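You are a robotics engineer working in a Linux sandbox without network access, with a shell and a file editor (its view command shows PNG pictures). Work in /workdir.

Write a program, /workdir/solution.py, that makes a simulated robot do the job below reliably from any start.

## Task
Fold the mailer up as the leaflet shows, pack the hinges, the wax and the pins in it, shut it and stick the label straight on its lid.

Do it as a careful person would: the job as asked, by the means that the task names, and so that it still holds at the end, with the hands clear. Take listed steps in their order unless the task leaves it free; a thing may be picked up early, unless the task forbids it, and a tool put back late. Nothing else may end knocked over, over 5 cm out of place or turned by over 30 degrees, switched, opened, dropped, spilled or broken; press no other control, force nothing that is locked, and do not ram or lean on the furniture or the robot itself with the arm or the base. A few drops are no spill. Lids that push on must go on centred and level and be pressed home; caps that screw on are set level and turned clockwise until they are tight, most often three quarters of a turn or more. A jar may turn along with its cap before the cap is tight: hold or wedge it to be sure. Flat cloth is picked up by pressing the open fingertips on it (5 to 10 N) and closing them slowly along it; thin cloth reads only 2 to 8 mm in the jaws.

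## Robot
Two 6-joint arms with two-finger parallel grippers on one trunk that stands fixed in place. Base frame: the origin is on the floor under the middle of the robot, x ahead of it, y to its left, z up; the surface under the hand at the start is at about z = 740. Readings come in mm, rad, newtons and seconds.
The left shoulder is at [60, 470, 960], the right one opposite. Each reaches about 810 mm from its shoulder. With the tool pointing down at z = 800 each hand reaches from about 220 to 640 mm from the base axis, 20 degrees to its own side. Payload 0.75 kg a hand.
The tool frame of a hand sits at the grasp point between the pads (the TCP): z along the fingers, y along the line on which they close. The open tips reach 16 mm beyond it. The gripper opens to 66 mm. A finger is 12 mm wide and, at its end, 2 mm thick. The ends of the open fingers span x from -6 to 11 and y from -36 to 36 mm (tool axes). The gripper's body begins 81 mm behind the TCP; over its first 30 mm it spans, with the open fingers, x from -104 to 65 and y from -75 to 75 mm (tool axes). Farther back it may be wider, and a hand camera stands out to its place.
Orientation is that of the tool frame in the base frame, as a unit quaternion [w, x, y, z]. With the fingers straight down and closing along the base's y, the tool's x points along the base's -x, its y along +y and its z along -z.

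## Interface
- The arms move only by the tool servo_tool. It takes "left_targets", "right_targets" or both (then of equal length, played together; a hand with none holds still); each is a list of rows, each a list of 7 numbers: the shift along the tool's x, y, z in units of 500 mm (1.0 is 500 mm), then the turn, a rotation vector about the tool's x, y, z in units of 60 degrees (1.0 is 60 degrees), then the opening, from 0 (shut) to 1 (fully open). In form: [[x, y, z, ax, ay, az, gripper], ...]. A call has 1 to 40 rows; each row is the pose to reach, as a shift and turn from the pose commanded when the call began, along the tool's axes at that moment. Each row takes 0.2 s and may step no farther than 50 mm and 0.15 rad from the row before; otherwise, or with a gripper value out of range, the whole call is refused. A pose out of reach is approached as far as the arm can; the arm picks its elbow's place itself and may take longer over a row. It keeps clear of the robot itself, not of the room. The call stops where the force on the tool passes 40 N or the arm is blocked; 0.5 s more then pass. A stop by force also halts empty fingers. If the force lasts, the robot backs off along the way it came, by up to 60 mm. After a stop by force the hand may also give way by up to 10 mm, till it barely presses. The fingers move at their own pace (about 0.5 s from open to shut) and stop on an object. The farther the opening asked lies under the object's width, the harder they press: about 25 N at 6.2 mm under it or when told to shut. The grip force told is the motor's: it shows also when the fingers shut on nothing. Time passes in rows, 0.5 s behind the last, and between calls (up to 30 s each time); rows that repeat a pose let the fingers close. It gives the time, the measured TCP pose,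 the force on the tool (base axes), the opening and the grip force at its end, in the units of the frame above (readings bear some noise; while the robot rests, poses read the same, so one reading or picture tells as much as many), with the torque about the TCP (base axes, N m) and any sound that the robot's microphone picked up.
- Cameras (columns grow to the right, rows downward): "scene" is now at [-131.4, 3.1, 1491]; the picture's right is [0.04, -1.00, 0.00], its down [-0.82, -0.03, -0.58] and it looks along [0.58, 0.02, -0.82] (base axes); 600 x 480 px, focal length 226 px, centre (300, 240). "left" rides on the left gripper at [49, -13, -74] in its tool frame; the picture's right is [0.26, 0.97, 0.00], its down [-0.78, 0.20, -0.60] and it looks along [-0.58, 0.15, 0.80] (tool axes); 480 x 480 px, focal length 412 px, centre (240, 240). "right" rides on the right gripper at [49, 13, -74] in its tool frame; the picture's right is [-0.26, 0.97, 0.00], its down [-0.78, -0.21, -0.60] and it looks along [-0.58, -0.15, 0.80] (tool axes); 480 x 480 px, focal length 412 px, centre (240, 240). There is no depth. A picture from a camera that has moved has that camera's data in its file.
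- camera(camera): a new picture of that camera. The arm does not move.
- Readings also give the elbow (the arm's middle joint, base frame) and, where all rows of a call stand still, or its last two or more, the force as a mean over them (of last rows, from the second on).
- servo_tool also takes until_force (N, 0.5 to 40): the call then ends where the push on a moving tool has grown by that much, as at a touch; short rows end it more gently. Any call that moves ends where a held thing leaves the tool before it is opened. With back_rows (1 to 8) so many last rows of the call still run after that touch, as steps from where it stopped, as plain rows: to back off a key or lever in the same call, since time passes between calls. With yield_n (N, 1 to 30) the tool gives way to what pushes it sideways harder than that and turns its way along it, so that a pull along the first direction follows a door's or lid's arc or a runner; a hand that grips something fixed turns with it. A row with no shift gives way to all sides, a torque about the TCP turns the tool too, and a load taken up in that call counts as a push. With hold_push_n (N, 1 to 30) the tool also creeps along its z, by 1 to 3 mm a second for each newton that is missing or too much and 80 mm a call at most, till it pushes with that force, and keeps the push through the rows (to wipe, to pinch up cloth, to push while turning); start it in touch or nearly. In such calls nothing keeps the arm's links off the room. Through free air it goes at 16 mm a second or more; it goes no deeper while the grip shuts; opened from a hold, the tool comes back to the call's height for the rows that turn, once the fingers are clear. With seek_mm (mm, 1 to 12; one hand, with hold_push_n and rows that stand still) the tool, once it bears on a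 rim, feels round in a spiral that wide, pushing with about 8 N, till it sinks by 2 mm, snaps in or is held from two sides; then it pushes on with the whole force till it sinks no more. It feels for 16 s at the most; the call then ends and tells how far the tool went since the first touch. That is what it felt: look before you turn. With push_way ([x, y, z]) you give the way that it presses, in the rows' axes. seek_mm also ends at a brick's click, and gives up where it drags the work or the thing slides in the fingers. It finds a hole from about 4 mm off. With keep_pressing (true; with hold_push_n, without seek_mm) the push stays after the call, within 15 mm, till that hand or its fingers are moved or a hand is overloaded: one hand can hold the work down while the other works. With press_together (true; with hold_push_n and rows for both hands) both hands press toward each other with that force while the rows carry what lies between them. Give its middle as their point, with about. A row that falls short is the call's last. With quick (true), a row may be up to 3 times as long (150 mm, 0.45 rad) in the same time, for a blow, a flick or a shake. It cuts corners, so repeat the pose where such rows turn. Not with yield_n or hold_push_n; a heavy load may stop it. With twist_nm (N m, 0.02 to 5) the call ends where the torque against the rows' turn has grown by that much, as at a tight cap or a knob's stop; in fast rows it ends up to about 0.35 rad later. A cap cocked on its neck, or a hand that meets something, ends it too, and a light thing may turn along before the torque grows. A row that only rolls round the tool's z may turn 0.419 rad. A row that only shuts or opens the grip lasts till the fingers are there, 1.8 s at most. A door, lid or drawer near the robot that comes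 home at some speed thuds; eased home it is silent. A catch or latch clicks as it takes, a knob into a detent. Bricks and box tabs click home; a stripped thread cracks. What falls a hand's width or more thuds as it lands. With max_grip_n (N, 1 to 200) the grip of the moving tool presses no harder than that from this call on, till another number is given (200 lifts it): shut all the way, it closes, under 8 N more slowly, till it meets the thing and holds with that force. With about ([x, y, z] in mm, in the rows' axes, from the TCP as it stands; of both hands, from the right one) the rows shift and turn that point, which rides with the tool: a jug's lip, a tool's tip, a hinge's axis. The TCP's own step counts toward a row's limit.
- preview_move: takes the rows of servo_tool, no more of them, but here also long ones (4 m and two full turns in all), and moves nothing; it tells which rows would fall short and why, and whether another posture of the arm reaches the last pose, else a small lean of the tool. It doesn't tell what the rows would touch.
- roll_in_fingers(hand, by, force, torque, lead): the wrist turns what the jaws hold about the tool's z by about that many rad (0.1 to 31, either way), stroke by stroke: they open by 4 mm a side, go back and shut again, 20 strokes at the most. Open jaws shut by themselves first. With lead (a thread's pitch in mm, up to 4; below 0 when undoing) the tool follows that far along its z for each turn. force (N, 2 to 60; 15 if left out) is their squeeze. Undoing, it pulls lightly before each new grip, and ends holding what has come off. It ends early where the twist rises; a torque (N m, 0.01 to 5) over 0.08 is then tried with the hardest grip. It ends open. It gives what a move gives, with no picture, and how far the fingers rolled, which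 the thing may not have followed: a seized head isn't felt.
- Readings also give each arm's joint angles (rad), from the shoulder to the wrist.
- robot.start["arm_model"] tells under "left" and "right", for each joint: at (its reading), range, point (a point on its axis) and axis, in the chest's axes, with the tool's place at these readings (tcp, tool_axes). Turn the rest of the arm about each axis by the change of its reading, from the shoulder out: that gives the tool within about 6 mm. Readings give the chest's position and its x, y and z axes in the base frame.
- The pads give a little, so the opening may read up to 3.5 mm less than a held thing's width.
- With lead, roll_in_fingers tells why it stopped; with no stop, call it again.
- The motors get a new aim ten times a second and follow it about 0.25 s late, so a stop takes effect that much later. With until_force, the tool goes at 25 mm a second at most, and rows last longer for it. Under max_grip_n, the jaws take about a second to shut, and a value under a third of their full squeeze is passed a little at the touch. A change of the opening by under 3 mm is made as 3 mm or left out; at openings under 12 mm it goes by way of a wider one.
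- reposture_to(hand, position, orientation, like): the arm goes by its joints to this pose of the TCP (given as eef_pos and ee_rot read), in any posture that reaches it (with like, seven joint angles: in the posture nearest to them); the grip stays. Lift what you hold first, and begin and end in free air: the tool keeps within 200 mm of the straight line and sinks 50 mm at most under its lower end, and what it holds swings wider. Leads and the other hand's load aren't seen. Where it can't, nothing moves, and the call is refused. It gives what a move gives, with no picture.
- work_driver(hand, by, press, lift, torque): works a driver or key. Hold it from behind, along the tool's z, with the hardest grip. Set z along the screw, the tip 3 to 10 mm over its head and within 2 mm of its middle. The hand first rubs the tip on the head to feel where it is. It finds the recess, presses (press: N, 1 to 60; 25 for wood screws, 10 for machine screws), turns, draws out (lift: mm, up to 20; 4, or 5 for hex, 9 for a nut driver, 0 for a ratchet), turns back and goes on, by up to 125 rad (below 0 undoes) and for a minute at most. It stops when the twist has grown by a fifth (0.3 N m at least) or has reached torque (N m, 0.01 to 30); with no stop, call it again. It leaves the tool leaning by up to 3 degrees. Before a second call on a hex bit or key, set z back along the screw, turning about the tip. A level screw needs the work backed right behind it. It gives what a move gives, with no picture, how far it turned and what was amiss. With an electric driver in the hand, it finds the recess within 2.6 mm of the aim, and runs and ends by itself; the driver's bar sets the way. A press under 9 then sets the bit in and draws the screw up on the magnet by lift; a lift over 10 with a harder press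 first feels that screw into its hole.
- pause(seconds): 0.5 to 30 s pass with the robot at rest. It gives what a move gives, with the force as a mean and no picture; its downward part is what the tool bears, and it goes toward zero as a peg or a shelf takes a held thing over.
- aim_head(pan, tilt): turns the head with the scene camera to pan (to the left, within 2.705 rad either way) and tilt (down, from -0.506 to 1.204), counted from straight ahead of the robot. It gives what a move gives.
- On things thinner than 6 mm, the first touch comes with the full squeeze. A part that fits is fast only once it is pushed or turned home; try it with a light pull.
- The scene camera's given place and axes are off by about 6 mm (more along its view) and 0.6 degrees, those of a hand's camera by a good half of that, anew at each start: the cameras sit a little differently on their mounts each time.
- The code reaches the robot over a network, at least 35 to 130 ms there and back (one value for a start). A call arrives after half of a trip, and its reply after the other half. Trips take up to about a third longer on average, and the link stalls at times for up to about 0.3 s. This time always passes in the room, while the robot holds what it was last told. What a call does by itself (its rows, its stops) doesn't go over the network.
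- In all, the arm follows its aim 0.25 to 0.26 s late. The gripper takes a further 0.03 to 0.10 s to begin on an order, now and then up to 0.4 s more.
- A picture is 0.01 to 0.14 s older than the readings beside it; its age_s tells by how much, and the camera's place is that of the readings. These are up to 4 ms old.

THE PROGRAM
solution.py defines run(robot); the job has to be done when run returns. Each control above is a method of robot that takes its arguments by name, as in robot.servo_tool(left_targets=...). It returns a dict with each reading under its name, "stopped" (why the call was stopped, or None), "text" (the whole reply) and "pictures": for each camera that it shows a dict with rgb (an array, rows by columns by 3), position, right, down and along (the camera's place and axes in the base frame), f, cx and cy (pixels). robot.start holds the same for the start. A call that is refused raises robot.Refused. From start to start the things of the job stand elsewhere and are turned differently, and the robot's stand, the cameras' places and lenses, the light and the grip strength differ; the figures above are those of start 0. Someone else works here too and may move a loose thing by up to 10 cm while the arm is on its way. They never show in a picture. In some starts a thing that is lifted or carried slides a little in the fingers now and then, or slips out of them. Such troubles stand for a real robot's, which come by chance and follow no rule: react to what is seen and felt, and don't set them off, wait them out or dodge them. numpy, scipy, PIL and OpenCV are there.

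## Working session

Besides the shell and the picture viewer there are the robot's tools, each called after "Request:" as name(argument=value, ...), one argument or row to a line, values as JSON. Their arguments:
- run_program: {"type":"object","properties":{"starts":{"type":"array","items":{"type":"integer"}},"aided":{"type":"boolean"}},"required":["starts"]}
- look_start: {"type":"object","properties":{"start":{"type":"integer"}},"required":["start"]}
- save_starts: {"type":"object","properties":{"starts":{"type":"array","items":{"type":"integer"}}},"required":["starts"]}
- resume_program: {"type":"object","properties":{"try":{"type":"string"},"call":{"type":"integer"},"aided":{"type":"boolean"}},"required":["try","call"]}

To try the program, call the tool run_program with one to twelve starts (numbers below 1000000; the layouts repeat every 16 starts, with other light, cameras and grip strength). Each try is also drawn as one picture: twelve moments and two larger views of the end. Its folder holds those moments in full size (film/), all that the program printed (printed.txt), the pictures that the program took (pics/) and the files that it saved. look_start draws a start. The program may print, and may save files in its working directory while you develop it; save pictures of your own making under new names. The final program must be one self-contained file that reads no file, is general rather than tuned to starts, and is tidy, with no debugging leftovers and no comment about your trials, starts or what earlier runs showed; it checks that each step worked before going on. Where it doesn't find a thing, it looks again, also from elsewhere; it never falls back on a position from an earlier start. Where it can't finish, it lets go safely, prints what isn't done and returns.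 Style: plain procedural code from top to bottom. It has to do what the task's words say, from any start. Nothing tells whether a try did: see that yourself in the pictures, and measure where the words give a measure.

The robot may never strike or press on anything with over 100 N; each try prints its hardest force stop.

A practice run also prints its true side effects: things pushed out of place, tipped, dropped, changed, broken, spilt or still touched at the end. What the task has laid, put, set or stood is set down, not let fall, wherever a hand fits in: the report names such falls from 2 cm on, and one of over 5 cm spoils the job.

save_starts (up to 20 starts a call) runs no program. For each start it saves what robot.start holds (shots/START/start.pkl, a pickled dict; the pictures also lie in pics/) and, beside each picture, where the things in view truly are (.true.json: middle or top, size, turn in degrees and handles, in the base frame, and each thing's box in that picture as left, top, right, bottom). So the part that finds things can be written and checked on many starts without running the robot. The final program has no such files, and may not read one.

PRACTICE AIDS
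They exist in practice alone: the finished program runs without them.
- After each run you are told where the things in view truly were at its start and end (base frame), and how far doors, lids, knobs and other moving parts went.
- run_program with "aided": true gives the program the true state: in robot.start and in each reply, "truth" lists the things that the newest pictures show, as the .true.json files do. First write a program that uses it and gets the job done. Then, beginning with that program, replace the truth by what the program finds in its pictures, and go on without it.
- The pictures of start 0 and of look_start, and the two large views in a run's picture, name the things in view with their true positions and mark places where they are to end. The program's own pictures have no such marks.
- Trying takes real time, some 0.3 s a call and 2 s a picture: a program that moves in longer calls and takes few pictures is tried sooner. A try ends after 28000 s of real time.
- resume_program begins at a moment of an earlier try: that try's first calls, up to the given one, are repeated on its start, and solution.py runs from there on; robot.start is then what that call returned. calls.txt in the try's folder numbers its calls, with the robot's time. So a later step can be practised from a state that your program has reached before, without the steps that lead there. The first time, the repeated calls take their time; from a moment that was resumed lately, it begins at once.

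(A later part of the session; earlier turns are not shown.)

```bash
cd /workdir; for f in runs/11[79]_*/log.txt runs/122_*/log.txt; do grep -q ' peel ' $f || continue; echo -n "$(echo $f | cut -c6-16) "; grep -m1 ' peel ' $f | sed -E 's/.*peel //; s/np.float64\([0-9.]+\), //' | tr '\n' ' '; grep -m2 'label off' $f | sed -E "s/.*label off //; s/\('label.?', array//; s/ +/ /g" | tr '\n' ';'; echo -n " n=$(grep -c 'label off' $f) "; grep ' END ' $f | sed -E "s/.*\('label.?', array//; s/ +/ /g"; done
```

```text
117_start34 (-135, 90, -35) (0.79, 28, 110) [-4.6 15.4 0. ] 8.7 ([13.9, 9.3, 91. ]), 5, 33);[-0.2 -2.6 0. ] 0.9 ([20.4, -3.1, 65. ]), 1, 6); n=4 ([21.4, -1.4, 56. ]), 1, 3)
117_start35 (-30, -90, 35) (0.8400000000000001, 28, 110) [-0.3 9.7 0. ] -6.1 ([21.3, 6.2, 96. ]), -4, 30);[1.1 3.7 0. ] -1.6 ([20.3, 3.2, 69. ]), -1, 16); n=2 ([ 382.6, -422.3, 278. ]), 53, 90)
117_start37 (-120, 90, 35) (0.74, 28, 110) [1.5 5. 0. ] -1.2 ([ 21.7, 3. , 100. ]), 1, 17);[0. 0.8 0. ] -0.7 ([19.5, 1. , 64. ]), -1, 6); n=4 ([21.4, -3.8, 56. ]), -3, 3)
117_start39 (-30, -90, 35) (0.8400000000000001, 28, 110) [3.7 7.8 0. ] -4.7 ([26.3, 6.1, 99. ]), -3, 30);[0.5 2.4 0. ] -1.7 ([20.9, 4. , 68. ]), -1, 16); n=4 ([20.2, -1.8, 56. ]), 0, 3)
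119_start44 (-105, 90, 35) (0.6900000000000001, 28, 110) [ 4.5 11.9 0. ] -6.8 ([25.9, 6.9, 94. ]), -4, 31);[ 1.7 -1.1 0. ] -1.4 ([21.6, -0. , 64. ]), -1, 5); n=5 ([20.8, -1.6, 56. ]), 0, 3)
119_start45 (-30, -90, 35) (0.8400000000000001, 28, 110) [ 1.9 13.4 0. ] -5.9 ([ 22.6, 7.1, 101. ]), -3, 37);[-0.4 -0.8 0. ] -2.0 ([19.1, -4.9, 76. ]), -1, 29); n=11 ([ 19.1, -13.4, 55. ]), -4, 3)
119_start46 (-120, 90, -35) (28, 97) [-3.4 1. 0. ] 0.3 ([16.1, -2.7, 97. ]), -3, 31);[-0.8 -0.2 0. ] 1.3 ([20.6, -0.3, 65. ]), 1, 8); n=5 ([20.3, 1.6, 56. ]), 1, 3)
119_start47 (-135, 90, -35) (28, 110) [-305. -192.9 0. ] -163.8 ([-232.4, -156.8, 75. ]), -146, 0);[17.8 59.8 0. ] 0.0 ([-232.4, -156.8, 75. ]), -146, 0); n=18 ([-238.9, -166.2, 75. ]), -147, 0)
119_start48 (-105, 90, 35) (28, 110) [3.4 3.8 0. ] -0.2 ([ 25.8, 0.6, 100. ]), 2, 31);[0.6 0.7 0. ] -1.3 ([20.8, 1.3, 66. ]), -1, 10); n=5 ([19.5, -1.6, 56. ]), 0, 3)
119_start49 (-30, -90, 35) (0.8400000000000001, 28, 110) [ 4.8 11.6 0. ] -6.7 ([26.1, 5.2, 99. ]), -4, 35);[1.6 0.6 0. ] -1.0 ([20.6, 0.6, 68. ]), -1, 12); n=5 ([19.8, -1.3, 56. ]), -2, 3)
119_start54 (-120, 90, 35) (0.74, 28, 110) [0.5 4.7 0. ] -2.4 ([22.5, 1.3, 98. ]), 0, 30);[-0.2 -0.5 0. ] -1.2 ([18.9, 0.9, 65. ]), -2, 8); n=5 ([17.2, 2.1, 56. ]), -1, 3)
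119_start57 (-120, 90, 35) (0.74, 28, 110) [ 22.3 -11.3 0. ] -4.5 ([ 44.2, -15.2, 149. ]), -2, 31);[2.4 2.7 0. ] -0.5 ([21.5, 0.3, 66. ]), -1, 11); n=7 ([17.7, -6.2, 56. ]), 0, 3)
119_start58 (-45, -90, 35) (0.79, 28, 110) [ 4.6 14.5 0. ] -9.9 ([25.4, 8.7, 97. ]), -6, 34);[ 0.8 -0.3 0. ] -1.2 ([20.8, 0.5, 66. ]), -1, 8); n=5 ([19.6, -3.6, 56. ]), 1, 3)
119_start59 (-30, -90, 35) (42, 110) [-0.6 9.6 0. ] -2.9 ([ 21.2, 3.4, 103. ]), 0, 35);[0.2 0.6 0. ] -1.3 ([21., -3., 75.]), 0, 29); n=11 ([ 18.6, -14.8, 55. ]), 1, 3)
122_start61 (-30, -90, 35) (0.8400000000000001, 28, 110) [ 1.4 -1.8 0. ] 1.9 ([22.9, -2.3, 99. ]), 3, 36);[1.9 2.3 0. ] -2.1 ([21.5, 5.4, 70. ]), -3, 17); n=5 ([18.6, -1.2, 56. ]), 0, 3)
122_start65 (-30, -90, 35) (0.8400000000000001, 28, 110) [2.6 3. 0. ] -9.3 ([26.9, 8.4, 95. ]), -4, 36);[3.3 9.2 0. ] 0.7 ([23. , 13.1, 67. ]), 1, 9); n=7 ([13.3, 2.9, 56. ]), 4, 3)
122_start66 (-135, 90, -35) (0.79, 28, 110) [-1.5 -3.6 0. ] -5.3 ([ 16.8, -5.3, 101. ]), -7, 34);[-0.3 -0.5 0. ] 1.6 ([19.9, 2.2, 67. ]), 2, 12); n=5 ([18.1, 2. , 56. ]), 0, 3)
122_start67 (-120, 90, 35) (42, 110) [ 5.9 10.2 0. ] -13.4 ([26.8, 8.5, 94. ]), -11, 31);[1.2 0.2 0. ] -1.3 ([20.5, 3.7, 65. ]), -2, 5); n=5 ([18.5, 2.1, 56. ]), 0, 3)
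122_start69 (-120, 90, -35) (28, 110) [3.6 3.5 0. ] 0.4 ([ 21.5, 2.3, 100. ]), -2, 32);[-1.5 0.7 0. ] 1.7 ([19.3, 4.4, 64. ]), 2, 6); n=5 ([21.5, 1.5, 56. ]), 0, 3)
122_start71 (-105, 90, -35) (0.6900000000000001, 28, 110) [-6.1 10.8 0. ] 11.4 ([12.7, 8.9, 92. ]), 9, 31);[-2.7 -0.5 0. ] 1.0 ([17.9, 4.1, 63. ]), 1, 3); n=5 ([19.2, 3.2, 56. ]), 0, 3)
122_start73 (-135, 90, -35) (28, 110) [ 4.1 -5.6 0. ] -7.1 ([ 23.2, -5.9, 109. ]), -9, 33);[-0.7 -0.2 0. ] 1.7 ([19.9, 3. , 67. ]), 2, 13); n=5 ([18.8, -0.4, 56. ]), 0, 3)
122_start74 (-135, 90, -35) (0.79, 28, 110) [-1.6 6.1 0. ] 6.0 ([17.3, 3.1, 95. ]), 3, 35);[-1.9 1.8 0. ] 1.2 ([19. , 4.1, 67. ]), 1, 8); n=5 ([19.8, 1.8, 56. ]), -1, 3)
122_start75 (-30, -90, 35) (42, 110) [10.5 20. 0. ] -18.5 ([31.9, 16. , 95. ]), -13, 37);[3. 4.7 0. ] -5.9 ([26. , 2.5, 85. ]), -1, 35); n=25 ([-69.9, 67.3, 32. ]), 178, 113)
```

```bash
cd /workdir; awk '$1>=560 && $1<=1180' runs/122_start63/log.txt | cut -c1-175 | sed 's/  */ /g' | grep -v -E '^[0-9]+ (X (together|stroke|settle|move)|end|route|grip)' | awk '!($1>1010 && $2=="w")'
```

```text
 571 seen l [-5.8 -2.3 -0.2] 3 (446 48 -60) front:85 back:74 lid:-36 tuck:22 fe-:-6 be-:-21 fe+:-6 be+?-21 i+?20 
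 571 by left 0.31
 588 pinch w 60.4 g 8.5 [ 1. -3. 25.] z 3.0
 599 seen l [-5.5 -3. -0.6] 3 (448 48 -59) front:85 back:74 lid:-36 tuck:22 fe-:-6 be-:-21 i-:19 fe+:-6 be+:-20 i+?20 
 599 FOLD_EAR ['back ear-', 'front ear-', 'back ear+', 'front ear+'] t=1622
 601 route 7 [ 350. 60. -105.]
 601 slide jaws 2 l 7/7 [ 350. 60. -105.]
 606 grip l 1.8 33.0
 615 seen l [-4.4 -3.4 -0.8] 2 (355 60 -104) front:85 back:75 lid:-36 tuck:22 fe-:-6 be-:-20 i-:19 fe+:-6 be+:-20 i+:20 | i--7
 615 by left 0.23
 638 stroke 1N l e [-1 0 1] F [-1 -3 2] g 0 26 (355 59 -104) front:85 back:75 lid?-36 tuck?22 fe-:-6 be-:143 i-:19 fe+:-6 be+:-20 i+?20
 651 seen l [-4.8 -2.7 -0.9] 3 (354 57 -104) front:85 back:75 lid:-36 tuck:22 fe-:-6 be-:85 i-:19 fe+:-6 be+:-20 i+?20 | i--8
 651 FOLD_EAR ['front ear-', 'back ear+', 'front ear+'] t=1794
 651 by left 0.22
 673 stroke 2N l e [-1 -2 0] F [-2 -4 2] g 0 26 (354 57 -104) front:78 back:75 lid?-36 tuck?22 fe-:147 be-:85 i-:19 fe+:-6 be+:-20 i+?20
 686 seen l [-4.5 -2.9 -0.9] 3 (353 56 -104) front:78 back:75 lid:-36 tuck:22 fe-:87 be-:85 i-:19 fe+:-6 be+:-20 i+:20 
 686 FOLD_EAR ['back ear+', 'front ear+'] t=1925
 689 route 23 [410. 45. 60.]
 689 slide jaws 18 l 16/23 [380. 45. 7.5]
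 693 grip l 2.4 32.9
 707 seen l [-5.3 -2.4 -0.1] 3 (386 47 8) front:85 back:73 lid:-36 tuck:22 fe-:87 be-:84 i-:19 fe+:-6 be+:-19 i+?20 
 709 route 11 [410. 45. 82.5]
 709 slide jaws 7 r 11/11 [410. 45. 82.5]
 714 grip r 2.6 17.3
 729 seen l [-6.1 -4.1 -0.2] 3 (414 48 83) front:85 back:73 lid:-36 tuck:22 fe-?87 be-:84 i-?19 fe+:-6 be+:-18 i+:20 
 729 by left 0.64
 750 stroke 2N l e [ 1 2 -1] F [3 4 1] g 0 26 (414 47 83) front:85 back:75 lid?-36 tuck?22 fe-:87 be-:84 i-?19 fe+:-6 be+:152 i+:20
 762 seen l [-6.8 -3.6 -0.1] 3 (413 46 83) front:85 back:75 lid:-36 tuck:22 fe-:87 be-:84 i-?19 fe+:-6 be+:90 i+:20 
 762 FOLD_EAR ['front ear+'] t=2189
 762 by left 0.61
 782 stroke 2N l e [ 2 -2 2] F [1 4 3] g 0 23 (412 45 83) front:77 back:75 lid?-36 tuck?22 fe-:87 be-:84 i-?19 fe+:144 be+:90 i+:20
 795 seen l [-5.3 -3.5 -0.2] 3 (411 43 83) front:77 back:75 lid:-36 tuck:22 fe-:87 be-:84 i-?19 fe+:86 be+:90 i+:20 | i+-5
 795 ROLL_SIDE ['-', '+'] t=2296
 798 route 12 [410. 210. 82.5]
 798 slide jaws 26 l 12/12 [410. 210. 82.5]
 803 grip l 1.9 32.8
 816 seen l [-4.3 -3.4 -0.6] 3 (419 217 83) front:77 back:76 lid:-38 tuck:22 fe-:87 be-:84 i-:19 fe+:86 be+:90 i+:20 
 816 SQUARE_UP ['front', 'back'] t=2348
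 816 by left 0.00
 823 w j l [-95 0 47] [ 0 0 -3] F [-3 -3 11] g38/0 | [ 4 -4] 1
 830 seen l [-4. -2. -0.8] 3 (419 217 83) front:85 back:86 lid:-37 tuck:22 fe-:87 be-:85 i-:19 fe+:86 be+:90 i+?20 
 830 by right 0.86
 840 w m r [-223 23 10] [ 1 -1 0] F [-4 2 2] g0/26 l [ 32 -13 3] [2 1 1] F [ 0 5 27] g0/0 | [ 3 -4] 1
 857 ! stopped in row 1 (left hand): the force on the tool passed its limit at 40 N (the readings are from after the stop); the commanded pose is now the measured one []
 857 X together stopped in row 1 (left hand): the force on the tool passed its limit at 40 N (the readings are from after the stop); the commanded pose is now the measured 
 857 X stroke stopped in row 1 (left hand): the force on the tool passed its limit at 40 N (the readings are from after the stop); the commanded pose is now the measured on
 857 X roll_side stopped in row 1 (left hand): the force on the tool passed its limit at 40 N (the readings are from after the stop); the commanded pose is now the measured 
 857 BACK_OUT t=2449
 874 seen l [-3.6 -2.6 -1. ] 3 (424 229 83) front:85 back:83 lid:-37 tuck:22 fe-:87 be-:85 o-:44 i-:21 fe+:86 be+:90 i+:20 | t-+17 i--15 i+-9
 874 ROLL_SIDE ['-', '+'] t=2501
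 876 route 4 [425. 180. 90.]
 876 slide jaws 10 l 4/4 [425. 180. 90.]
 880 grip l 2.2 33.0
 892 seen l [-4.1 -2.9 -0.6] 3 (429 182 91) front:85 back:82 lid:-37 tuck:22 fe-:87 be-:85 o-:44 i-:21 fe+:86 be+:90 i+?20 | t-+23 i--21
 892 by right 0.41
 902 w m r [-170 24 43] [0 0 0] F [-1 2 1] g42/0 l [ 31 -13 3] [1 1 1] F [-1 0 23] g0/26 | [ 3 -4] 1 o-33 i-19
 912 stroke 4N r e [-1 -2 2] F [-3 0 7] g 41 2 (432 187 92) front:85 back:81 lid:-36 tuck?22 fe-:87 be-:86 o-:75 i-:-9 fe+:86 be+:90 i+:20
 914 w m r [-92 23 29] [-3 -1 -4] F [-5 -1 16] g42/5 l [ 35 -16 3] [ 5 -2 1] F [-1 0 22] g0/25 | [ 8 -7] 2 i--16
 917 w m r [-92 22 29] [-3 -2 -4] F [-4 -2 15] g42/4 l [-78 -23 90] [-1 1 0] F [2 4 2] g66/0 | [ 8 -6] 3 o-65 t--2 i--16
 920 w m r [-92 22 29] [-3 -2 -4] F [-5 -1 14] g42/5 l [-93 -19 46] [-5 5 0] F [3 5 2] g66/0 | [ 9 -6] 3 o-65 t--3 i--16
 922 w m r [-92 22 29] [-3 -2 -4] F [-4 -1 14] g42/4 l [-93 -19 46] [-5 5 -1] F [2 4 2] g66/0 | [ 9 -6] 3 o-65 t--3 i--16
 924 w m r [-92 22 29] [-3 -2 -4] F [-4 -1 14] g42/5 l [-87 -19 30] [ 0 5 -5] F [-1 -1 2] g46/0 | [ 9 -6] 3 o-65 t--3 i--16
 926 w m r [-143 23 74] [-2 -1 -3] F [ 5 -5 -4] g41/0 l [-86 -19 28] [ 1 5 -7] F [1 1 2] g42/0 | [13 -5] 2 o-45 t--0 i--9
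 928 w m r [-144 24 74] [-2 0 -3] F [ 2 -3 -3] g41/0 l [-92 -19 23] [-2 5 -2] F [4 3 2] g37/0 | [13 -5] 2 o-44 t--0 i--9
 930 w m r [-144 24 74] [-2 0 -3] F [ 2 -2 -3] g41/0 l [-92 -21 15] [ 6 3 -7] F [3 6 2] g12/0 | [13 -5] 2 o-45 t--0 i--9
 931 grip l 5.8 32.6
 932 w j r [-144 25 74] [-2 1 -3] F [ 2 -2 -4] g41/0 l [-91 -23 15] [ 7 1 -6] F [4 4 6] g6/33 | [ 9 -8] 2 o-46 t-0 i--9
 934 w m r [-143 24 75] [-2 0 -2] F [ 2 -2 -4] g41/0 l [-96 -22 24] [ 3 2 -4] F [-4 -3 0] g19/8 | [13 -7] 3 o-40 t-1 i--8
 936 w m r [-92 0 80] [-14 -24 8] F [-18 8 10] g2/33 l [-64 -49 27] [ 36 -25 -1] F [12 -1 1] g21/8 | [ 25 -37] 2 o-92 t-1 i--64
 941 w m r [-88 3 73] [-10 -21 15] F [-18 7 14] g2/33 l [-59 -48 22] [ 40 -24 -6] F [13 -3 -3] g22/7 | [ 30 -38] 0 o-92 t-7 i--71
 943 w m r [-88 2 70] [-10 -22 12] F [-8 -3 20] g2/33 l [-59 -48 20] [ 40 -24 -8] F [10 -3 -3] g22/9 | [ 31 -38] 0 o-92 t-5 i--71
 945 w m r [-89 2 69] [-11 -22 11] F [-9 0 23] g3/33 l [-59 -48 20] [ 40 -24 -8] F [11 -3 -2] g22/7 | [ 31 -38] 0 o-92 t-4 i--72
 947 w m r [-89 2 69] [-11 -22 11] F [-6 -2 26] g3/33 l [-59 -48 20] [ 40 -24 -8] F [13 -4 -2] g22/7 | [ 31 -38] 0 o-92 t-4 i--72
 949 w m r [-90 2 68] [-12 -22 10] F [-8 1 29] g3/33 l [-59 -48 20] [ 40 -24 -8] F [12 -3 -2] g22/7 | [ 31 -38] 0 o-92 t-3 i--72
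 951 w m r [-90 2 68] [-12 -22 10] F [-9 1 32] g3/33 l [-59 -48 20] [ 40 -24 -8] F [12 -3 -1] g22/7 | [ 31 -38] 0 o-92 t-3 i--71
 953 w m r [-89 2 70] [-11 -22 12] F [-6 -4 16] g2/33 l [-59 -48 20] [ 40 -24 -8] F [12 0 2] g22/8 | [ 31 -38] 0 o-92 t-3 i--68
 955 w m r [-86 8 71] [ -8 -16 13] F [-10 0 17] g2/33 l [-51 -43 15] [ 36 -19 -19] F [ 6 -13 -12] g40/0 | [ 30 -34] 0 o-94 t-8 i--73
 957 w m r [-130 30 93] [ 0 6 -9] F [ 8 -5 -6] g2/33 l [-88 -18 32] [-1 6 -2] F [-4 -1 -1] g43/2 | [-5 -7] 1 o-81 t--4 i--51
 959 w m r [-140 24 88] [-10 0 -14] F [ 1 -4 -12] g2/33 l [-96 -25 35] [-6 -1 10] F [ 5 4 11] g36/1 | [-10 -15] 1 o-77 t-1 i--47
 961 w m r [-140 26 86] [-10 2 -16] F [ 3 -3 -16] g3/33 l [-108 -23 34] [-9 1 13] F [ 1 5 17] g13/2 | [-11 -11] 2 o-78 t-0 i--43
 962 grip l 5.0 32.8
 963 w j r [-140 27 85] [-10 3 -17] F [ 3 -2 -15] g2/33 l [-111 -21 34] [-12 3 13] F [ 0 5 17] g5/33 | [-10 -9] 2 o-78 t--1 i--42
 965 w m r [-138 27 88] [ -8 3 -14] F [ 2 -2 -7] g2/33 l [-103 -21 34] [-4 3 6] F [-2 -2 5] g17/9 | [-7 -8] 1 o-78 t--3 i--46
 967 w m r [-93 -2 80] [-15 -26 8] F [-19 7 11] g2/33 l [-63 -51 28] [ 36 -27 0] F [12 -4 0] g19/8 | [ 26 -34] 4 o-92 t-7 i--70
 972 w m r [-89 0 75] [-11 -24 17] F [-20 7 15] g2/33 l [-60 -49 23] [ 40 -25 -5] F [13 -2 -2] g19/8 | [ 30 -34] 3 o-92 t-10 i--73
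 974 w m r [-90 0 71] [-12 -24 13] F [-11 1 22] g2/33 l [-59 -49 21] [ 40 -25 -7] F [10 -2 -5] g20/8 | [ 30 -34] 3 o-92 t-8 i--74
 976 w m r [-91 1 68] [-13 -23 10] F [-10 2 24] g3/33 l [-59 -49 21] [ 40 -25 -7] F [11 -1 -6] g19/8 | [ 30 -34] 3 o-92 t-6 i--73
 978 w m r [-91 1 68] [-13 -23 10] F [-9 0 26] g3/33 l [-59 -49 21] [ 40 -25 -7] F [12 -1 -2] g20/8 | [ 30 -34] 3 o-92 t-6 i--73
 980 w m r [-91 1 68] [-13 -23 10] F [-8 -1 28] g3/33 l [-59 -49 21] [ 40 -25 -7] F [13 -3 -2] g20/8 | [ 30 -34] 3 o-92 t-6 i--73
 982 w m r [-91 1 68] [-13 -23 10] F [-10 0 32] g3/33 l [-59 -49 21] [ 40 -25 -7] F [11 -3 -1] g20/9 | [ 30 -34] 3 o-92 t-6 i--74
 984 w m r [-90 1 70] [-12 -23 12] F [-10 -1 18] g2/33 l [-59 -49 21] [ 40 -25 -7] F [12 -1 0] g20/9 | [ 30 -34] 3 o-92 t-7 i--71
 986 w m r [-87 6 71] [ -9 -18 13] F [-10 0 18] g2/33 l [-52 -44 16] [ 35 -20 -19] F [ 4 -12 -13] g40/0 | [ 30 -34] 0 o-93 t-9 i--74
 988 w m r [-131 28 92] [ -1 4 -10] F [ 6 -4 -7] g2/33 l [-87 -19 32] [ 0 5 -2] F [-3 -1 -1] g42/1 | [-1 -8] 2 o-76 t--2 i--47
 990 w m r [-137 21 93] [-7 -3 -9] F [ 2 -4 -6] g2/32 l [-88 -24 25] [2 0 0] F [6 6 3] g37/0 | [ -7 -17] 1 o-76 i--49
 992 w m r [-137 21 93] [-7 -3 -9] F [ 3 -5 -9] g2/33 l [-97 -23 22] [1 1 1] F [4 6 8] g12/0 | [-10 -16] 1 o-78 t--1 i--50
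 993 grip l 2.2 33.2
 994 w j r [-138 21 93] [-8 -3 -9] F [ 3 -5 -8] g2/33 l [-101 -21 23] [-3 3 2] F [ 3 5 11] g2/33 | [ -7 -16] 2 o-74 t--1 i--47
 996 w m r [-145 6 108] [-15 -18 6] F [-1 -3 -4] g2/33 l [-97 -31 45] [ 3 -7 17] F [ 3 0 14] g14/8 | [ -2 -22] 5 o-58 i--40
 998 w m r [-94 -10 93] [-16 -34 21] F [-24 8 17] g2/33 l [-66 -48 29] [ 33 -24 1] F [ 9 -5 5] g16/8 | [ 22 -32] 9 o-90 t-3 i--72
1001 ! stopped in row 1 (right hand): the force on the tool passed its limit at 40 N (the readings are from after the stop); the commanded pose is now the measured one []
1001 X roll_side stopped in row 1 (right hand): the force on the tool passed its limit at 40 N (the readings are from after the stop); the commanded pose is now the measured
1001 BACK_OUT t=2784
1018 seen l [-6. -3.9 -1.1] 3 (475 229 100) front:82 back:79 lid:-36 tuck:22 fe-:87 be-:85 o-:52 i-:-43 fe+?85 be+:90 i+?20 | fe-+13 o--21 t-+25 i-+47 be++9
1018 ROLL_SIDE ['-', '+'] t=2849
1020 slide jaws 10 l 4/4 [425. 180. 90.]
1039 seen l [-3.3 -3.5 -0.5] 3 (429 182 90) front:85 back:75 lid:-36 tuck:22 fe-:87 be-:84 o-:50 i-:-42 fe+:85 be+:90 i+?20 | o--19 t-+24 i-+42
1039 by right 0.44
1064 stroke 5N r e [ 0 3 -2] F [-5 0 -4] g 42 1 (430 181 90) front:85 back:75 lid:-36 tuck:22 fe-?87 be-?84 o-:90 i-:-140 fe+:85 be+:90 i+:20
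1079 ! stopped in row 5 (right hand): the held thing left the tool; the commanded pose is now the measured one []
1083 ! stopped in row 2 (right hand): the held thing left the tool; the commanded pose is now the measured one []
1089 ! stopped in row 4 (right hand): the held thing left the tool; the commanded pose is now the measured one []
1178 X roll_side the ridge is not under the finger
1178 BACK_OUT t=3157
```

```bash
cd /workdir; sed -n 1,174p dev/p6_jobs.py; cat dev/p3_model.py
```

```text
AZIMUTH = {'front': -90, 'tuck': 90, '-': 180, '+': 0}
ROLLS = (90, -90)


def pad(R, toward, width=66.0):
    """The tip of the finger that lies toward a direction."""
    return np.array([2.0, np.sign(R[:, 1] @ toward) * width / 2, 16.0])


def polar(radius, degrees, across=0.0):
    z = (radius + 1j * across) * np.exp(1j * np.radians(degrees))
    return np.array([z.real, z.imag])


def by_crease(panel, along):
    """A function that gives the point so far out and up from a crease that lies flat, in the mailer's frame."""
    _, point, way, _ = PANELS[panel]
    start = np.array([point[0] + along * abs(way[1]), point[1] + along * abs(way[0]), 0.0])
    return lambda out, up: start + out * np.array([*way, 0.0]) + up * UP


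def pinch_ways(panel):
    """One fingertip on the card inside the crease, the other beyond the flap's edge; then the hand tips over."""
    azimuth, ways = AZIMUTH.get(panel, AZIMUTH.get(panel[-1])), []
    for along in {'front': (-70, -30, 30, 70), 'tuck': (-45, 0, 45)}.get(panel, (-5,)):
        foot = by_crease(panel, along)(PANELS[panel][3] - 61.5 - (panel == 'front'), 1.5)
        for roll in ROLLS:
            poses = [lean(azimuth, elevation, roll) for elevation in (87, 107, 125)]
            if poses[0][1, 0] > -0.5:
                ways.append([at(foot, R, pad(poses[0], -rot_z(np.radians(azimuth))[:, 0]), push=-20 * UP) for R in poses])
    return ways


def scoop(point, edge, depth):
    """The fingertip comes down beside a lifted edge and slips under it."""
    return [(point(out, up), point(-force, 0) - point(0, 0)) for out, up, force in ((edge + 14, 10, 0), (edge + 4, 3, 0), (edge - depth, 3, 0.7))]


def by_lower_finger(place, push, R, width):
    return at(place, R, pad(R, -UP, width), width / 66, push)


def behind(point, lengths, angles, force):
    """The place at the back of the last of a chain of panels, and a push square to that panel."""
    place = sum(polar(length, angle) for length, angle in zip(lengths, angles)) + polar(0, angles[-1], -3.5)
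    return point(*place), point(*polar(0, angles[-1], force)) - point(0, 0)


def front_ways(s):
    """The push also goes sideways, toward the holding hand, so that the mailer does not turn about it."""
    point, (edge, height) = by_crease('front', 32 * s), polar(55, S['box']['front'])
    path = scoop(point, edge, np.clip(0.8 * height - 2, 7, 14))
    for r, angle, force in ((43, 32, 2), (43, 50, 3), (43, 70, 4), (43, 95, 4), (43, 120, 5), (44, 135, 5), (45, 146, 6), (45, 153, 6)):
        place, push = behind(point, [r], [angle], force)
        path.append((place, push - [0.45 * s * push[1], 0, 0]))
    return [[by_lower_finger(place, push, lean(swing * s - 90, 47, -90 * s), 0) for place, push in path] for swing in (25, 40, 12)]


def back_ways():
    """One stroke raises wall and lid by the tuck flap; a second one goes in under the lid and folds the wall itself."""
    point, (edge, height) = by_crease('back', 0), sum(map(polar, (55, 104.5, 48.5), np.cumsum([S['box'][k] for k in ('back', 'lid', 'tuck')])))
    first = scoop(point, edge, np.clip(0.8 * height - 2, 7, 22))
    first += [behind(point, (55, 104.5, reach), angles, 1) for reach, *angles in ((35, 5, 9, 34), (32, 13, 22, 51), (29, 29, 43, 76), (28, 49, 65, 98), (28, 69, 88, 122), (28, 88, 108, 142))]
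    off_flap, under_lid = ([(point(*place), np.zeros(3)) for place in places] for places in (((40, 188), (160, 175), (220, 110)), ((212, 50), (125, 26), (60, 26))))
    second = under_lid + [behind(point, [r], [a], force) for r, a, force in ((40, 60, 2), (44, 90, 5), (46, 110, 5), (46, 128, 6), (47, 143, 8), (47, 153, 10))]
    return [[by_lower_finger(*stage, lean(azimuth, elevation, roll), width) for path, elevation, width in ((first + off_flap, 45, 44), (second, 38, 0)) for stage in path]
            for roll in ROLLS for azimuth in (90, 70, 110)]


def hold_ways(spots, width=0.0, height=1.5):
    """Fingertips on the card at (u, v), with the hand at an azimuth and elevation, in one of some rolls."""
    ways = []
    for u, v, azimuth, elevation, rolls in spots:
        for roll in rolls:
            R = lean(azimuth, elevation, roll)
            lowest = np.array([8.0 if R[2, 0] < -0.05 else -4.0 if R[2, 0] > 0.05 else 2.0, -2 * np.sign(np.round(R[2, 1], 1)), 16.0])
            ways.append([at([u, v, height], R, lowest, width / 66)])
    return ways


def middle_job():
    """The blank lies where the right hand gets well over it."""
    return [hold_ways([(0, 50, azimuth, 66, (0,)) for azimuth in range(0, 360, 30)], 0, 40), 'right']


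def back_job():
    low, high = (hold_ways([(0, -38, azimuth, elevation, ROLLS) for azimuth in (-90, -75, -105)]) for elevation in (52, 72))
    return [back_ways(), [a + b for a, b in zip(low, high)]]


def front_job():
    return tuple([front_ways(s), hold_ways([(-25 * s, 22, 90 + swing * s, elevation, [-90 * s]) for swing, elevation in ((90, 65), (90, 70), (82, 68))])] for s in (1, -1))


def ear_ways(ear):
    """The shut fingertips come in from the side behind an ear, and sweep it round over the floor."""
    sign, fore, now = 1 if ear[-1] == '+' else -1, 1 if ear.startswith('back') else -1, S['box'][ear]
    path = [(85, now - 12, 0), (39, now - 28, 0)] + [(37 - angle / 50, angle, 1.7) for angle in np.linspace(now + 5, 152, 7)]
    ways = []
    for roll in (90 * sign, 180, -90 * sign)[:3 if fore > 0 else 2]:
        ways.append([])
        for radius, angle, force in path:
            (out, inward), push = polar(radius, angle, -5), polar(0, angle, force)
            swing = np.interp(angle, (0, 152), (-10, 18))
            ways[-1].append(at([sign * (95 + out), fore * (54 - inward), 20], lean(90 - sign * (90 + fore * swing), 43, roll), grip=0, push=[sign * push[0], -fore * push[1], 0]))
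    return ways


def side_holds(end):
    sign = 1 if end == '+' else -1
    return hold_ways([(-sign * 40, v, 90 + sign * (90 + swing), 77, (0, -90 * sign)) for v, swing in ((-10, 0), (-5, 25))])


def ear_job(ear):
    return [ear_ways(ear), side_holds(ear[-1])]


def square_ways():
    """The open fingertips on the top edges of the two ears of one end."""
    return [[at([95 * sign, 0, 50], lean(azimuth, elevation, roll), grip=1)] for sign in (-1, 1) for azimuth, elevation in ((0, 90), (0, 76), (180, 76)) for roll in (0, 180)]


def unrolled():
    return [end for end in '-+' if S['box']['outer' + end] < 78 or S['box']['top' + end] + S['box']['inner' + end] < 155]


def roll_ways(end):
    """The shut fingertips nudge both ears in, lift the side, set its outer wall upright and roll the rest over, till the finger's sloping face lies across the ridge."""
    point, (outer, top, inner) = by_crease('outer' + end, 24), (S['box'][panel + end] for panel in ('outer', 'top', 'inner'))

    def on_inner(*stages):
        """Angles of outer wall, top and inner wall; the fingertip's reach up the inner wall and its push; the hand's elevation."""
        return [(*behind(point, (55, 7, reach), np.cumsum(angles), force), elevation, 0) for *angles, reach, force, elevation in stages]

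    ahead = [(point(out, 26) - [0, back, 0], point(-force, 0) - point(0, 0), 48, 0) for back in (44, 4) for out, force in ((26, 0), (-5, 0.7), (26, 0))]
    ahead += [(*place, 48, 0) for place in [(point(124, 60), np.zeros(3))] + scoop(point, 62 + polar(52, top + inner)[0], 8)]
    ridge = (point(-20, 58), point(-4, -13) - point(0, 0), 30, 0)
    path = on_inner((5, top + 5, inner + 10, 42, 1, 48), (14, top + 12, inner + 19, 38, 1, 48), (32, top + 12, inner + 20, 29, 1, 46))
    path += [(*behind(point, [r], [angle], force), elevation, 0) for r, angle, force, elevation in ((66, 20, 0, 44), (54, 28, 1, 42), (49, 45, 1.5, 39), (46, 68, 2, 35), (46, 88, 2, 33))]
    path += on_inner((90, 6, 22, 9, 2.5, 33), (90, 22, 30, 13, 3, 33), (90, 36, 40, 15, 4, 32), (90, 44, 50, 15, 5, 30)) + [ridge]
    if outer > 14:
        # A side that has sprung back is set upright by the lower finger, till the upper one can take the ridge.
        path = [(*behind(point, [42], [angle], 3), 32, 42) for angle in np.linspace(min(max(outer, 18), 80), 90, 6)]
        path += [(point(3, 26), point(-4, -1) - point(0, 0), 30, 42), (point(2, 15), ridge[1], 30, 42)]
        ahead = [(path[0][0] + point(50, 0) - point(0, 0), np.zeros(3), 32, 42)] * 8
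    return [[by_lower_finger(place, push, lean(AZIMUTH[end], elevation, roll), width) for place, push, elevation, width in ahead + path + [ridge]] for roll in ROLLS]


def squeeze_ways(end):
    """The helping hand first holds the floor. Then its lower finger pushes the inner wall down, and the upper one hooks over the ridge.
    Once the other side holds the back wall, the hand's motor may be on the lid's side."""
    sign, point, ways = 1 if end == '+' else -1, by_crease('outer' + end, -24), []
    # The lower fingertip's place, the opening, the push outward and upward, and the hand's elevation.
    stages = [((-75, 78), 0, (0, 0), 54), ((-85, 72), 66, (0, 0), 54), ((-48, 70), 66, (0, 0), 54), ((-46, 40), 66, (0, -0.5), 54), ((-37, 27), 66, (1.5, -1.5), 54),
              ((-28, 22), 42, (1, -3), 54), ((-26, 21), 37, (1, -3), 76), ((-8.5, 19), 18, (0, -5), 76), ((-8.5, 21), 24, (0, -4), 54)]
    for roll, v in [(-90 * sign, -14), (90 * sign, -26)][:1 + (len(unrolled()) == 1)]:
        path = [by_lower_finger(point(*place), point(*push) - point(0, 0), lean(90 + sign * 90, elevation, roll), width) for place, width, push, elevation in stages]
        ways.append(hold_ways([(-sign * 32, v, 90 + sign * 90, 74, [roll])])[0] + path)
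    return ways


def roll_job(end):
    return [roll_ways(end), squeeze_ways(end)]


def on_card(panel, u, v, w=0.0, **angles):
    """A point of a panel in the mailer's frame, and the panel's axes, with some panels at other angles than now."""
    M, p = placed(panel, dict(at_origin(S['box']), **angles))
    return p + M @ [u, v, w] - UP * (TABLE + 1.5), M


def wing_ways(end):
    """The jaws take a wing by its upper corner and turn it about its crease. Then they go round wing and lid and squeeze the fold shut."""
    sign, wing, box, ways = 1 if end == '+' else -1, 'wing' + end, S['box'], []
# Panels of the blank: parent, a point of the crease (u, v), the way away from the crease, and the panel's length.
PANELS = {'front': ('floor', (0, -54), (0, -1), 55), 'back': ('floor', (0, 54), (0, 1), 55),
          'lid': ('back', (0, 109), (0, 1), 104.5), 'tuck': ('lid', (0, 213.5), (0, 1), 48.5)}
for end, sign in (('-', -1), ('+', 1)):
    PANELS.update({'front ear' + end: ('front', (95 * sign, -75), (sign, 0), 48), 'back ear' + end: ('back', (95 * sign, 75), (sign, 0), 48),
                   'outer' + end: ('floor', (98 * sign, 0), (sign, 0), 55), 'top' + end: ('outer' + end, (153 * sign, 0), (sign, 0), 7),
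                   'inner' + end: ('top' + end, (160 * sign, 0), (sign, 0), 52), 'wing' + end: ('lid', (87 * sign, 173), (sign, 0), 46)})


def placed(panel, box=None):
    """Turn and shift that take a panel's points from the flat layout (u, v, w over the card's middle) to the room."""
    box = S['box'] if box is None else box
    if panel == 'floor':
        return rot_z(box['yaw']), np.array([box['x'], box['y'], TABLE + 1.5])
    parent, point, way, _ = PANELS[panel]
    R, p = placed(parent, box)
    fold, point = expm(np.radians(box[panel]) * np.array([way[1], -way[0], 0])), np.array([*point, 0.0])
    return R @ fold, p + R @ (point - fold @ point)


def spot(panel, u, v, w=0.0, box=None):
    R, p = placed(panel, box)
    return p + R @ [u, v, w]


def crease(panel, along=0.0, box=None):
    """A point of the crease, the way out over the unfolded panel, the parent's normal and the axis of folding."""
    parent, point, way, _ = PANELS[panel]
    R, p = placed(parent, box)
    out, axis = R @ [*way, 0.0], R @ [way[1], -way[0], 0.0]
    return p + R @ [*point, 0.0] + along * axis, out, R[:, 2], axis


def both_halves(half):
    return half + [(-u, v) for u, v in half[::-1] if u]


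SHAPES = {'floor': both_halves([(98, -54), (98, 54)]), 'front': both_halves([(0, -97), (8, -100), (12, -109), (95, -109), (95, -54)]),
          'back': both_halves([(95, 54), (95, 109)]), 'lid': both_halves([(87, 109), (87, 213.5)]),
          'tuck': both_halves([(83, 213.5), (83, 240), (80, 251), (72, 259), (61, 262)])}
for end, sign in (('-', -1), ('+', 1)):
    EAR = [(95, 56), (143, 58), (143, 90), (120, 104), (95, 106)]
    for name, shape in (('back ear', EAR), ('front ear', [(u, -v) for u, v in EAR]), ('outer', [(98, -54), (153, -54), (153, 54), (98, 54)]),
                        ('top', [(153, -51), (160, -51), (160, 51), (153, 51)]),
                        ('inner', [(160, -51), (212, -48), (212, -39), (214, -38), (214, -18), (212, -17), (212, 17), (214, 18), (214, 38), (212, 39), (212, 48), (160, 51)]),
                        ('wing', [(87, 110), (100, 114), (112, 124), (124, 140), (133, 156), (133, 191), (87, 206)])):
        SHAPES[name + end] = [(u * sign, v) for u, v in shape]


def rim_points(shape, step=4.0):
    """Points along the longer edges of a shape, and the edges' directions there."""
    points, ways = [], []
    for a, b in zip(np.array(shape, float), np.roll(shape, -1, 0)):
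        length = np.linalg.norm(b - a)
        for t in np.linspace(2.5, length - 2.5, int(length / step)) if length > 8 else []:
            points.append([*(a + (b - a) * t / length), 0])
            ways.append([*((b - a) / length), 0])
    return np.array(points), np.array(ways)


RIMS = {panel: rim_points(shape) for panel, shape in SHAPES.items()}
RIM_OWNER = np.concatenate([[panel] * len(RIMS[panel][0]) for panel in RIMS])


def rims(box):
    """All rim points of the mailer in the room, with their edges' directions and their panels' normals."""
    poses = {panel: placed(panel, box) for panel in RIMS}
    return (np.vstack([RIMS[k][0] @ R.T + p for k, (R, p) in poses.items()]), np.vstack([RIMS[k][1] @ R.T for k, (R, p) in poses.items()]),
            np.vstack([np.tile(R[:, 2], (len(RIMS[k][0]), 1)) for k, (R, p) in poses.items()]))


def at_origin(box):
    return dict(box, x=0.0, y=0.0, yaw=0.0)
```

```bash
cd /workdir; cat dev/p45_shape.py; sed -n 838,858p runs/122_start63/calls.txt
```

```text
SPANS = {'front': (0, 110), 'back': (0, 110), 'lid': (-60, 95), 'tuck': (-5, 115), 'ear': (-60, 110), 'outer': (0, 95), 'top': (-3, 100), 'inner': (-3, 115), 'wing': (-15, 110)}
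BENDS = [{'back': 1, 'lid': -1}, {'back': 1}, {'lid': 1}, {'lid': 1, 'tuck': -2}, {'tuck': 1}, {'front': 1}]
for end in '-+':
    BENDS += [{'outer' + end: 1}, {'outer' + end: 1, 'inner' + end: -2}, {'top' + end: 1, 'inner' + end: -1}] + [{panel + end: 1} for panel in ('inner', 'back ear', 'front ear', 'wing')]
FINGER = np.array([(x, y, z) for xs, ys, z in (((-7, 9), (32, 38), 17), ((-25, 27), (33, 60), -48)) for x in xs for y in ys], float)


def lens(h):
    """A hand's camera at half its size: each pixel's ray, and whether it passes the open fingers."""
    pic, (eye, axes) = S['robot'].start['pictures'][h], S['mount'][h]
    view = dict(eye=eye, axes=axes, f=pic['f'] / 2, centre=np.array([pic['cx'], pic['cy']]) / 2 - 0.5)
    view['clear'] = np.ones(np.array(np.shape(pic['rgb'])[:2]) // 2, np.uint8)
    for side in (-1, 1):
        cv2.fillConvexPoly(view['clear'], cv2.convexHull(project(view, FINGER * [1, side, 1]).astype(np.int32)), 0)
    view['rays'] = np.dstack([(np.indices(view['clear'].shape)[::-1].transpose(1, 2, 0) - view['centre']) / view['f'], view['clear'] * 0 + 1]).astype(np.float32)
    return view


def evidence(view):
    """What speaks for card or for table at each pixel of the half-size view, and for an edge between neighbours."""
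    red, blue, light = (cv2.resize(view[k], None, fx=0.5, fy=0.5, interpolation=cv2.INTER_AREA) for k in ('red', 'blue', 'light'))
    small = dict(lens(view['name']), eye=view['eye'], axes=view['axes'], shade=np.log(light))
    card = np.clip((2 * red - blue - 0.45) / 0.2, -1, 1) * (light > 35) * small['clear']
    small['card'] = card * np.where(card > 0, (blue < 0) & (red > 0.12), (red < 0.15) & (np.abs(blue) < 0.15))
    small['steps'] = [(cv2.GaussianBlur(np.minimum(np.abs(np.diff(small['shade'], axis=k)) / 0.12, 1), (0, 0), 0.7) - 0.25) * np.delete(card > 0, 0, k) for k in (0, 1)]
    return small


def paint(view, box, panels=SHAPES, painted=None):
    """Pictures of which panel shows at each pixel and how near it is, with some panels added to those painted before."""
    number, nearness = (picture.copy() for picture in painted) if painted else (0 * view['clear'], np.zeros(view['clear'].shape, np.float32))
    for panel in panels:
        R, p = placed(panel, box)
        corners = np.array([np.c_[SHAPES[panel], np.full(len(SHAPES[panel]), w)] for w in (-0.8, 0.8)]) @ R.T + p
        pixels, depths = np.clip(project(view, corners), -999, 999), (corners - view['eye']) @ view['axes'][:, 2]
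        (x0, y0), (x1, y1) = np.maximum(pixels.min((0, 1)), 0).astype(int), np.maximum(pixels.max((0, 1)) + 2, 0).astype(int)
        part = np.s_[y0:y1, x0:x1]
        if number[part].size:
            mask = np.zeros_like(number[part])
            for face in pixels:
                cv2.fillPoly(mask, [np.round((face - [x0, y0]) * 16).astype(np.int32)], 1, shift=4)
            near = mask * np.clip(view['rays'][part] @ np.float32(view['axes'].T @ R[:, 2] / (R[:, 2] @ (p - view['eye']))), 1 / depths.max(), 1 / depths.min())
            number[part][near > nearness[part]] = 1 + list(SHAPES).index(panel)
            np.maximum(nearness[part], near, out=nearness[part])
    return number, nearness


def likeness(view, number):
    """How well a painting fits: card on card, each panel evenly lit, and edges between the panels."""
    inside = number > 0
    card, shade, panel = view['card'][inside], view['shade'][inside], number[inside]
    weight = np.maximum(card, 0)
    means = np.bincount(panel, weight * shade, 1) / (np.bincount(panel, weight, 1) + 1e-6)
    uneven = weight @ np.minimum(np.abs(shade - means[panel]) / 0.25, 1)
    return card.sum() - 0.15 * uneven + 4 * sum(step[np.diff(number, axis=k) != 0].sum() for k, step in enumerate(view['steps']))


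def insight(view, box):
    """For each panel: by how many pixels, summed along its rim as far as that shows, the rim moves when the panel turns a degree."""
    P, T, N = rims(box)
    arms = np.concatenate([(RIMS[k][0][:, :2] - PANELS[k][1]) @ PANELS[k][2] if k in PANELS else 0 * RIMS[k][0][:, 0] for k in RIMS])
    x, (number, nearness) = project(view, P), paint(view, box)
    along, motion = project(view, P + T) - x, project(view, P + N * np.radians(arms)[:, None]) - x
    shows = sample(view['clear'], x, 0) * (sample(nearness, x, 1) * ((P - view['eye']) @ view['axes'][:, 2]) < 1.015)
    gain = shows * np.abs(along[:, 0] * motion[:, 1] - along[:, 1] * motion[:, 0]) * np.where(sample(cv2.erode(number, disk(2)), x, 1) > 0, 0.5, 1)
    return np.array([gain[RIM_OWNER == panel].sum() for panel in PANELS])


def locked(box):
    """The panels that a side holds fast once it is rolled over and locked."""
    ends = [end for end in '-+' if box['outer' + end] > 76 and box['top' + end] + box['inner' + end] > 155]
    return [panel + end for end in ends for panel in ('top', 'inner', 'front ear', 'back ear')] + S['fast']


def lineage(panel):
    return [panel] + (lineage(PANELS[panel][0]) if panel in PANELS else [])


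def bend_to_fit(views, shape, guesses, turns, bends=BENDS):
    """Turns one crease or pair of creases after another to the angle that fits the views best. Gives how well they fit, and the angles."""
    angles = np.array([[guess[panel] for panel in PANELS] for guess in guesses])
    trust = np.where(np.ptp(angles, axis=0) > 0, 15, 40)
    for bend in [bend for bend in bends if not set(bend) & set(locked(shape))]:
        moving = [panel for panel in SHAPES if set(lineage(panel)) & set(bend)]
        rests = [paint(view, shape, [panel for panel in SHAPES if panel not in moving]) for view in views]

        def merit(box):
            doubt = np.log1p((([box[panel] for panel in PANELS] - angles) / 8) ** 2) + 3 * (np.arange(len(angles))[:, None] > 0)
            return sum(likeness(view, paint(view, box, moving, rest)[0]) for view, rest in zip(views, rests)) - trust @ doubt.min(0)

        boxes = [dict(shape, **{panel: np.clip(shape[panel] + turn * way, *SPANS[panel.strip('-+').split()[-1]]) for panel, way in bend.items()}) for turn in turns]
        best, shape = max(((merit(box), box) for box in {tuple(box.values()): box for box in boxes}.values()), key=lambda option: option[0])
    return best, shape


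def line_up(views, box):
    """Shifts the mailer, turns its creases and lets each camera err a little, till its outline lies on the edges in all views. Also tells whether it does."""
    keys, spread = ['x', 'y', 'yaw', *PANELS], np.r_[10, 10, 0.05, [0.01 if panel in locked(box) else 4 for panel in PANELS], np.tile(np.repeat([1.5, 0.005], 3), len(views))]
    x = np.zeros(len(spread))

    def state(x):
        a = x * spread
        return ({k: box[k] + d for k, d in zip(keys, a)},
                [dict(view, eye=view['eye'] + e[:3], axes=expm(e[3:]) @ view['axes']) for view, e in zip(views, a[len(keys):].reshape(-1, 6))])

    for reach in (12, 7, 4, 3):
        now, moved = state(x)
        outlines = [silhouette(view, now) for view in moved]

        def pixels(x):
            bent, cameras = state(x)
            P, _, N = rims(bent)
            return [project(view, P[index] + face * N[index]) for view, (index, face, _) in zip(cameras, outlines)]

        edges = [find_edges(view, at_pixels, n, reach) for view, at_pixels, (_, _, n) in zip(moved, pixels(x), outlines)]

        def misses(x):
            return np.concatenate([((at_pixels - target) * n).sum(1)[found] for at_pixels, (target, found, _), (_, _, n) in zip(pixels(x), edges, outlines)])

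        miss, step = misses(x), np.zeros(len(x))
        J = np.array([misses(x + 0.05 * d) - miss for d in np.eye(len(x))]).T / 0.05
        for _ in range(8):
            weighted = 0.25 * J.T / (1 + ((miss + J @ step) / max(reach / 5, 0.7)) ** 2)
            step = -np.linalg.solve(weighted @ J + np.eye(len(x)), weighted @ miss + x)
        x = x + step
    good = (np.abs(miss + J @ step) < 1.5).sum()
    return *state(x), good > max(60, 0.4 * sum(lit.sum() for _, _, lit in edges))


def make_out(views, guesses):
    """Finds the mailer's place and angles that fit the views best, searching from each guess at them. Tells whether they fit well."""
    small, found = [evidence(view) for view in views], []

    def aligned(box):
        box, moved, _ = line_up(views, box)
        return box, [dict(half, eye=view['eye'], axes=view['axes']) for half, view in zip(small, moved)]

    for guess in [guess for k, guess in enumerate(guesses) if k == 0 or max(abs(guess[panel] - guesses[0][panel]) for panel in PANELS) > 25]:
        S['box'] = dict(guess)
        _, x, y, yaw = max(spot_mailer(view, guess['yaw'] + np.radians(np.arange(-24, 25, 3))) for view in views)
        box, halves = aligned(dict(guess, x=x, y=y, yaw=yaw))
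        found.append((*bend_to_fit(halves, box, guesses, (0, -6, 6, -12, 12)), halves))
    _, box, halves = max(found, key=lambda option: option[0])
    shown = [{panel: 1} for panel, gain in zip(PANELS, sum(insight(half, box) for half in halves)) if gain > 2 and not panel.startswith('top')]
    box, halves = aligned(bend_to_fit(halves, box, guesses, range(-120, 121, 5), shown)[1])
    box, _, good = line_up(views, bend_to_fit(halves, box, guesses, (0, -2, 2, -4, 4, -7, 7))[1])
    S['box'] = {key: float(value) for key, value in (box if good else guesses[0]).items()}
    return good
838 2305.8 s servo_tool
839 2312.6 s servo_tool
840 2312.7 s camera
841 2314.0 s servo_tool
842 2315.2 s servo_tool
843 2316.2 s servo_tool
844 2317.6 s servo_tool
845 2319.0 s servo_tool
846 2320.3 s servo_tool
847 2322.0 s servo_tool
848 2323.0 s servo_tool
849 2324.0 s servo_tool
850 2324.8 s servo_tool
851 2326.0 s servo_tool
852 2326.8 s servo_tool
853 2327.8 s servo_tool
854 2328.6 s servo_tool
855 2329.9 s servo_tool
856 2331.1 s servo_tool
857 2332.2 s servo_tool
858 2333.2 s servo_tool
```

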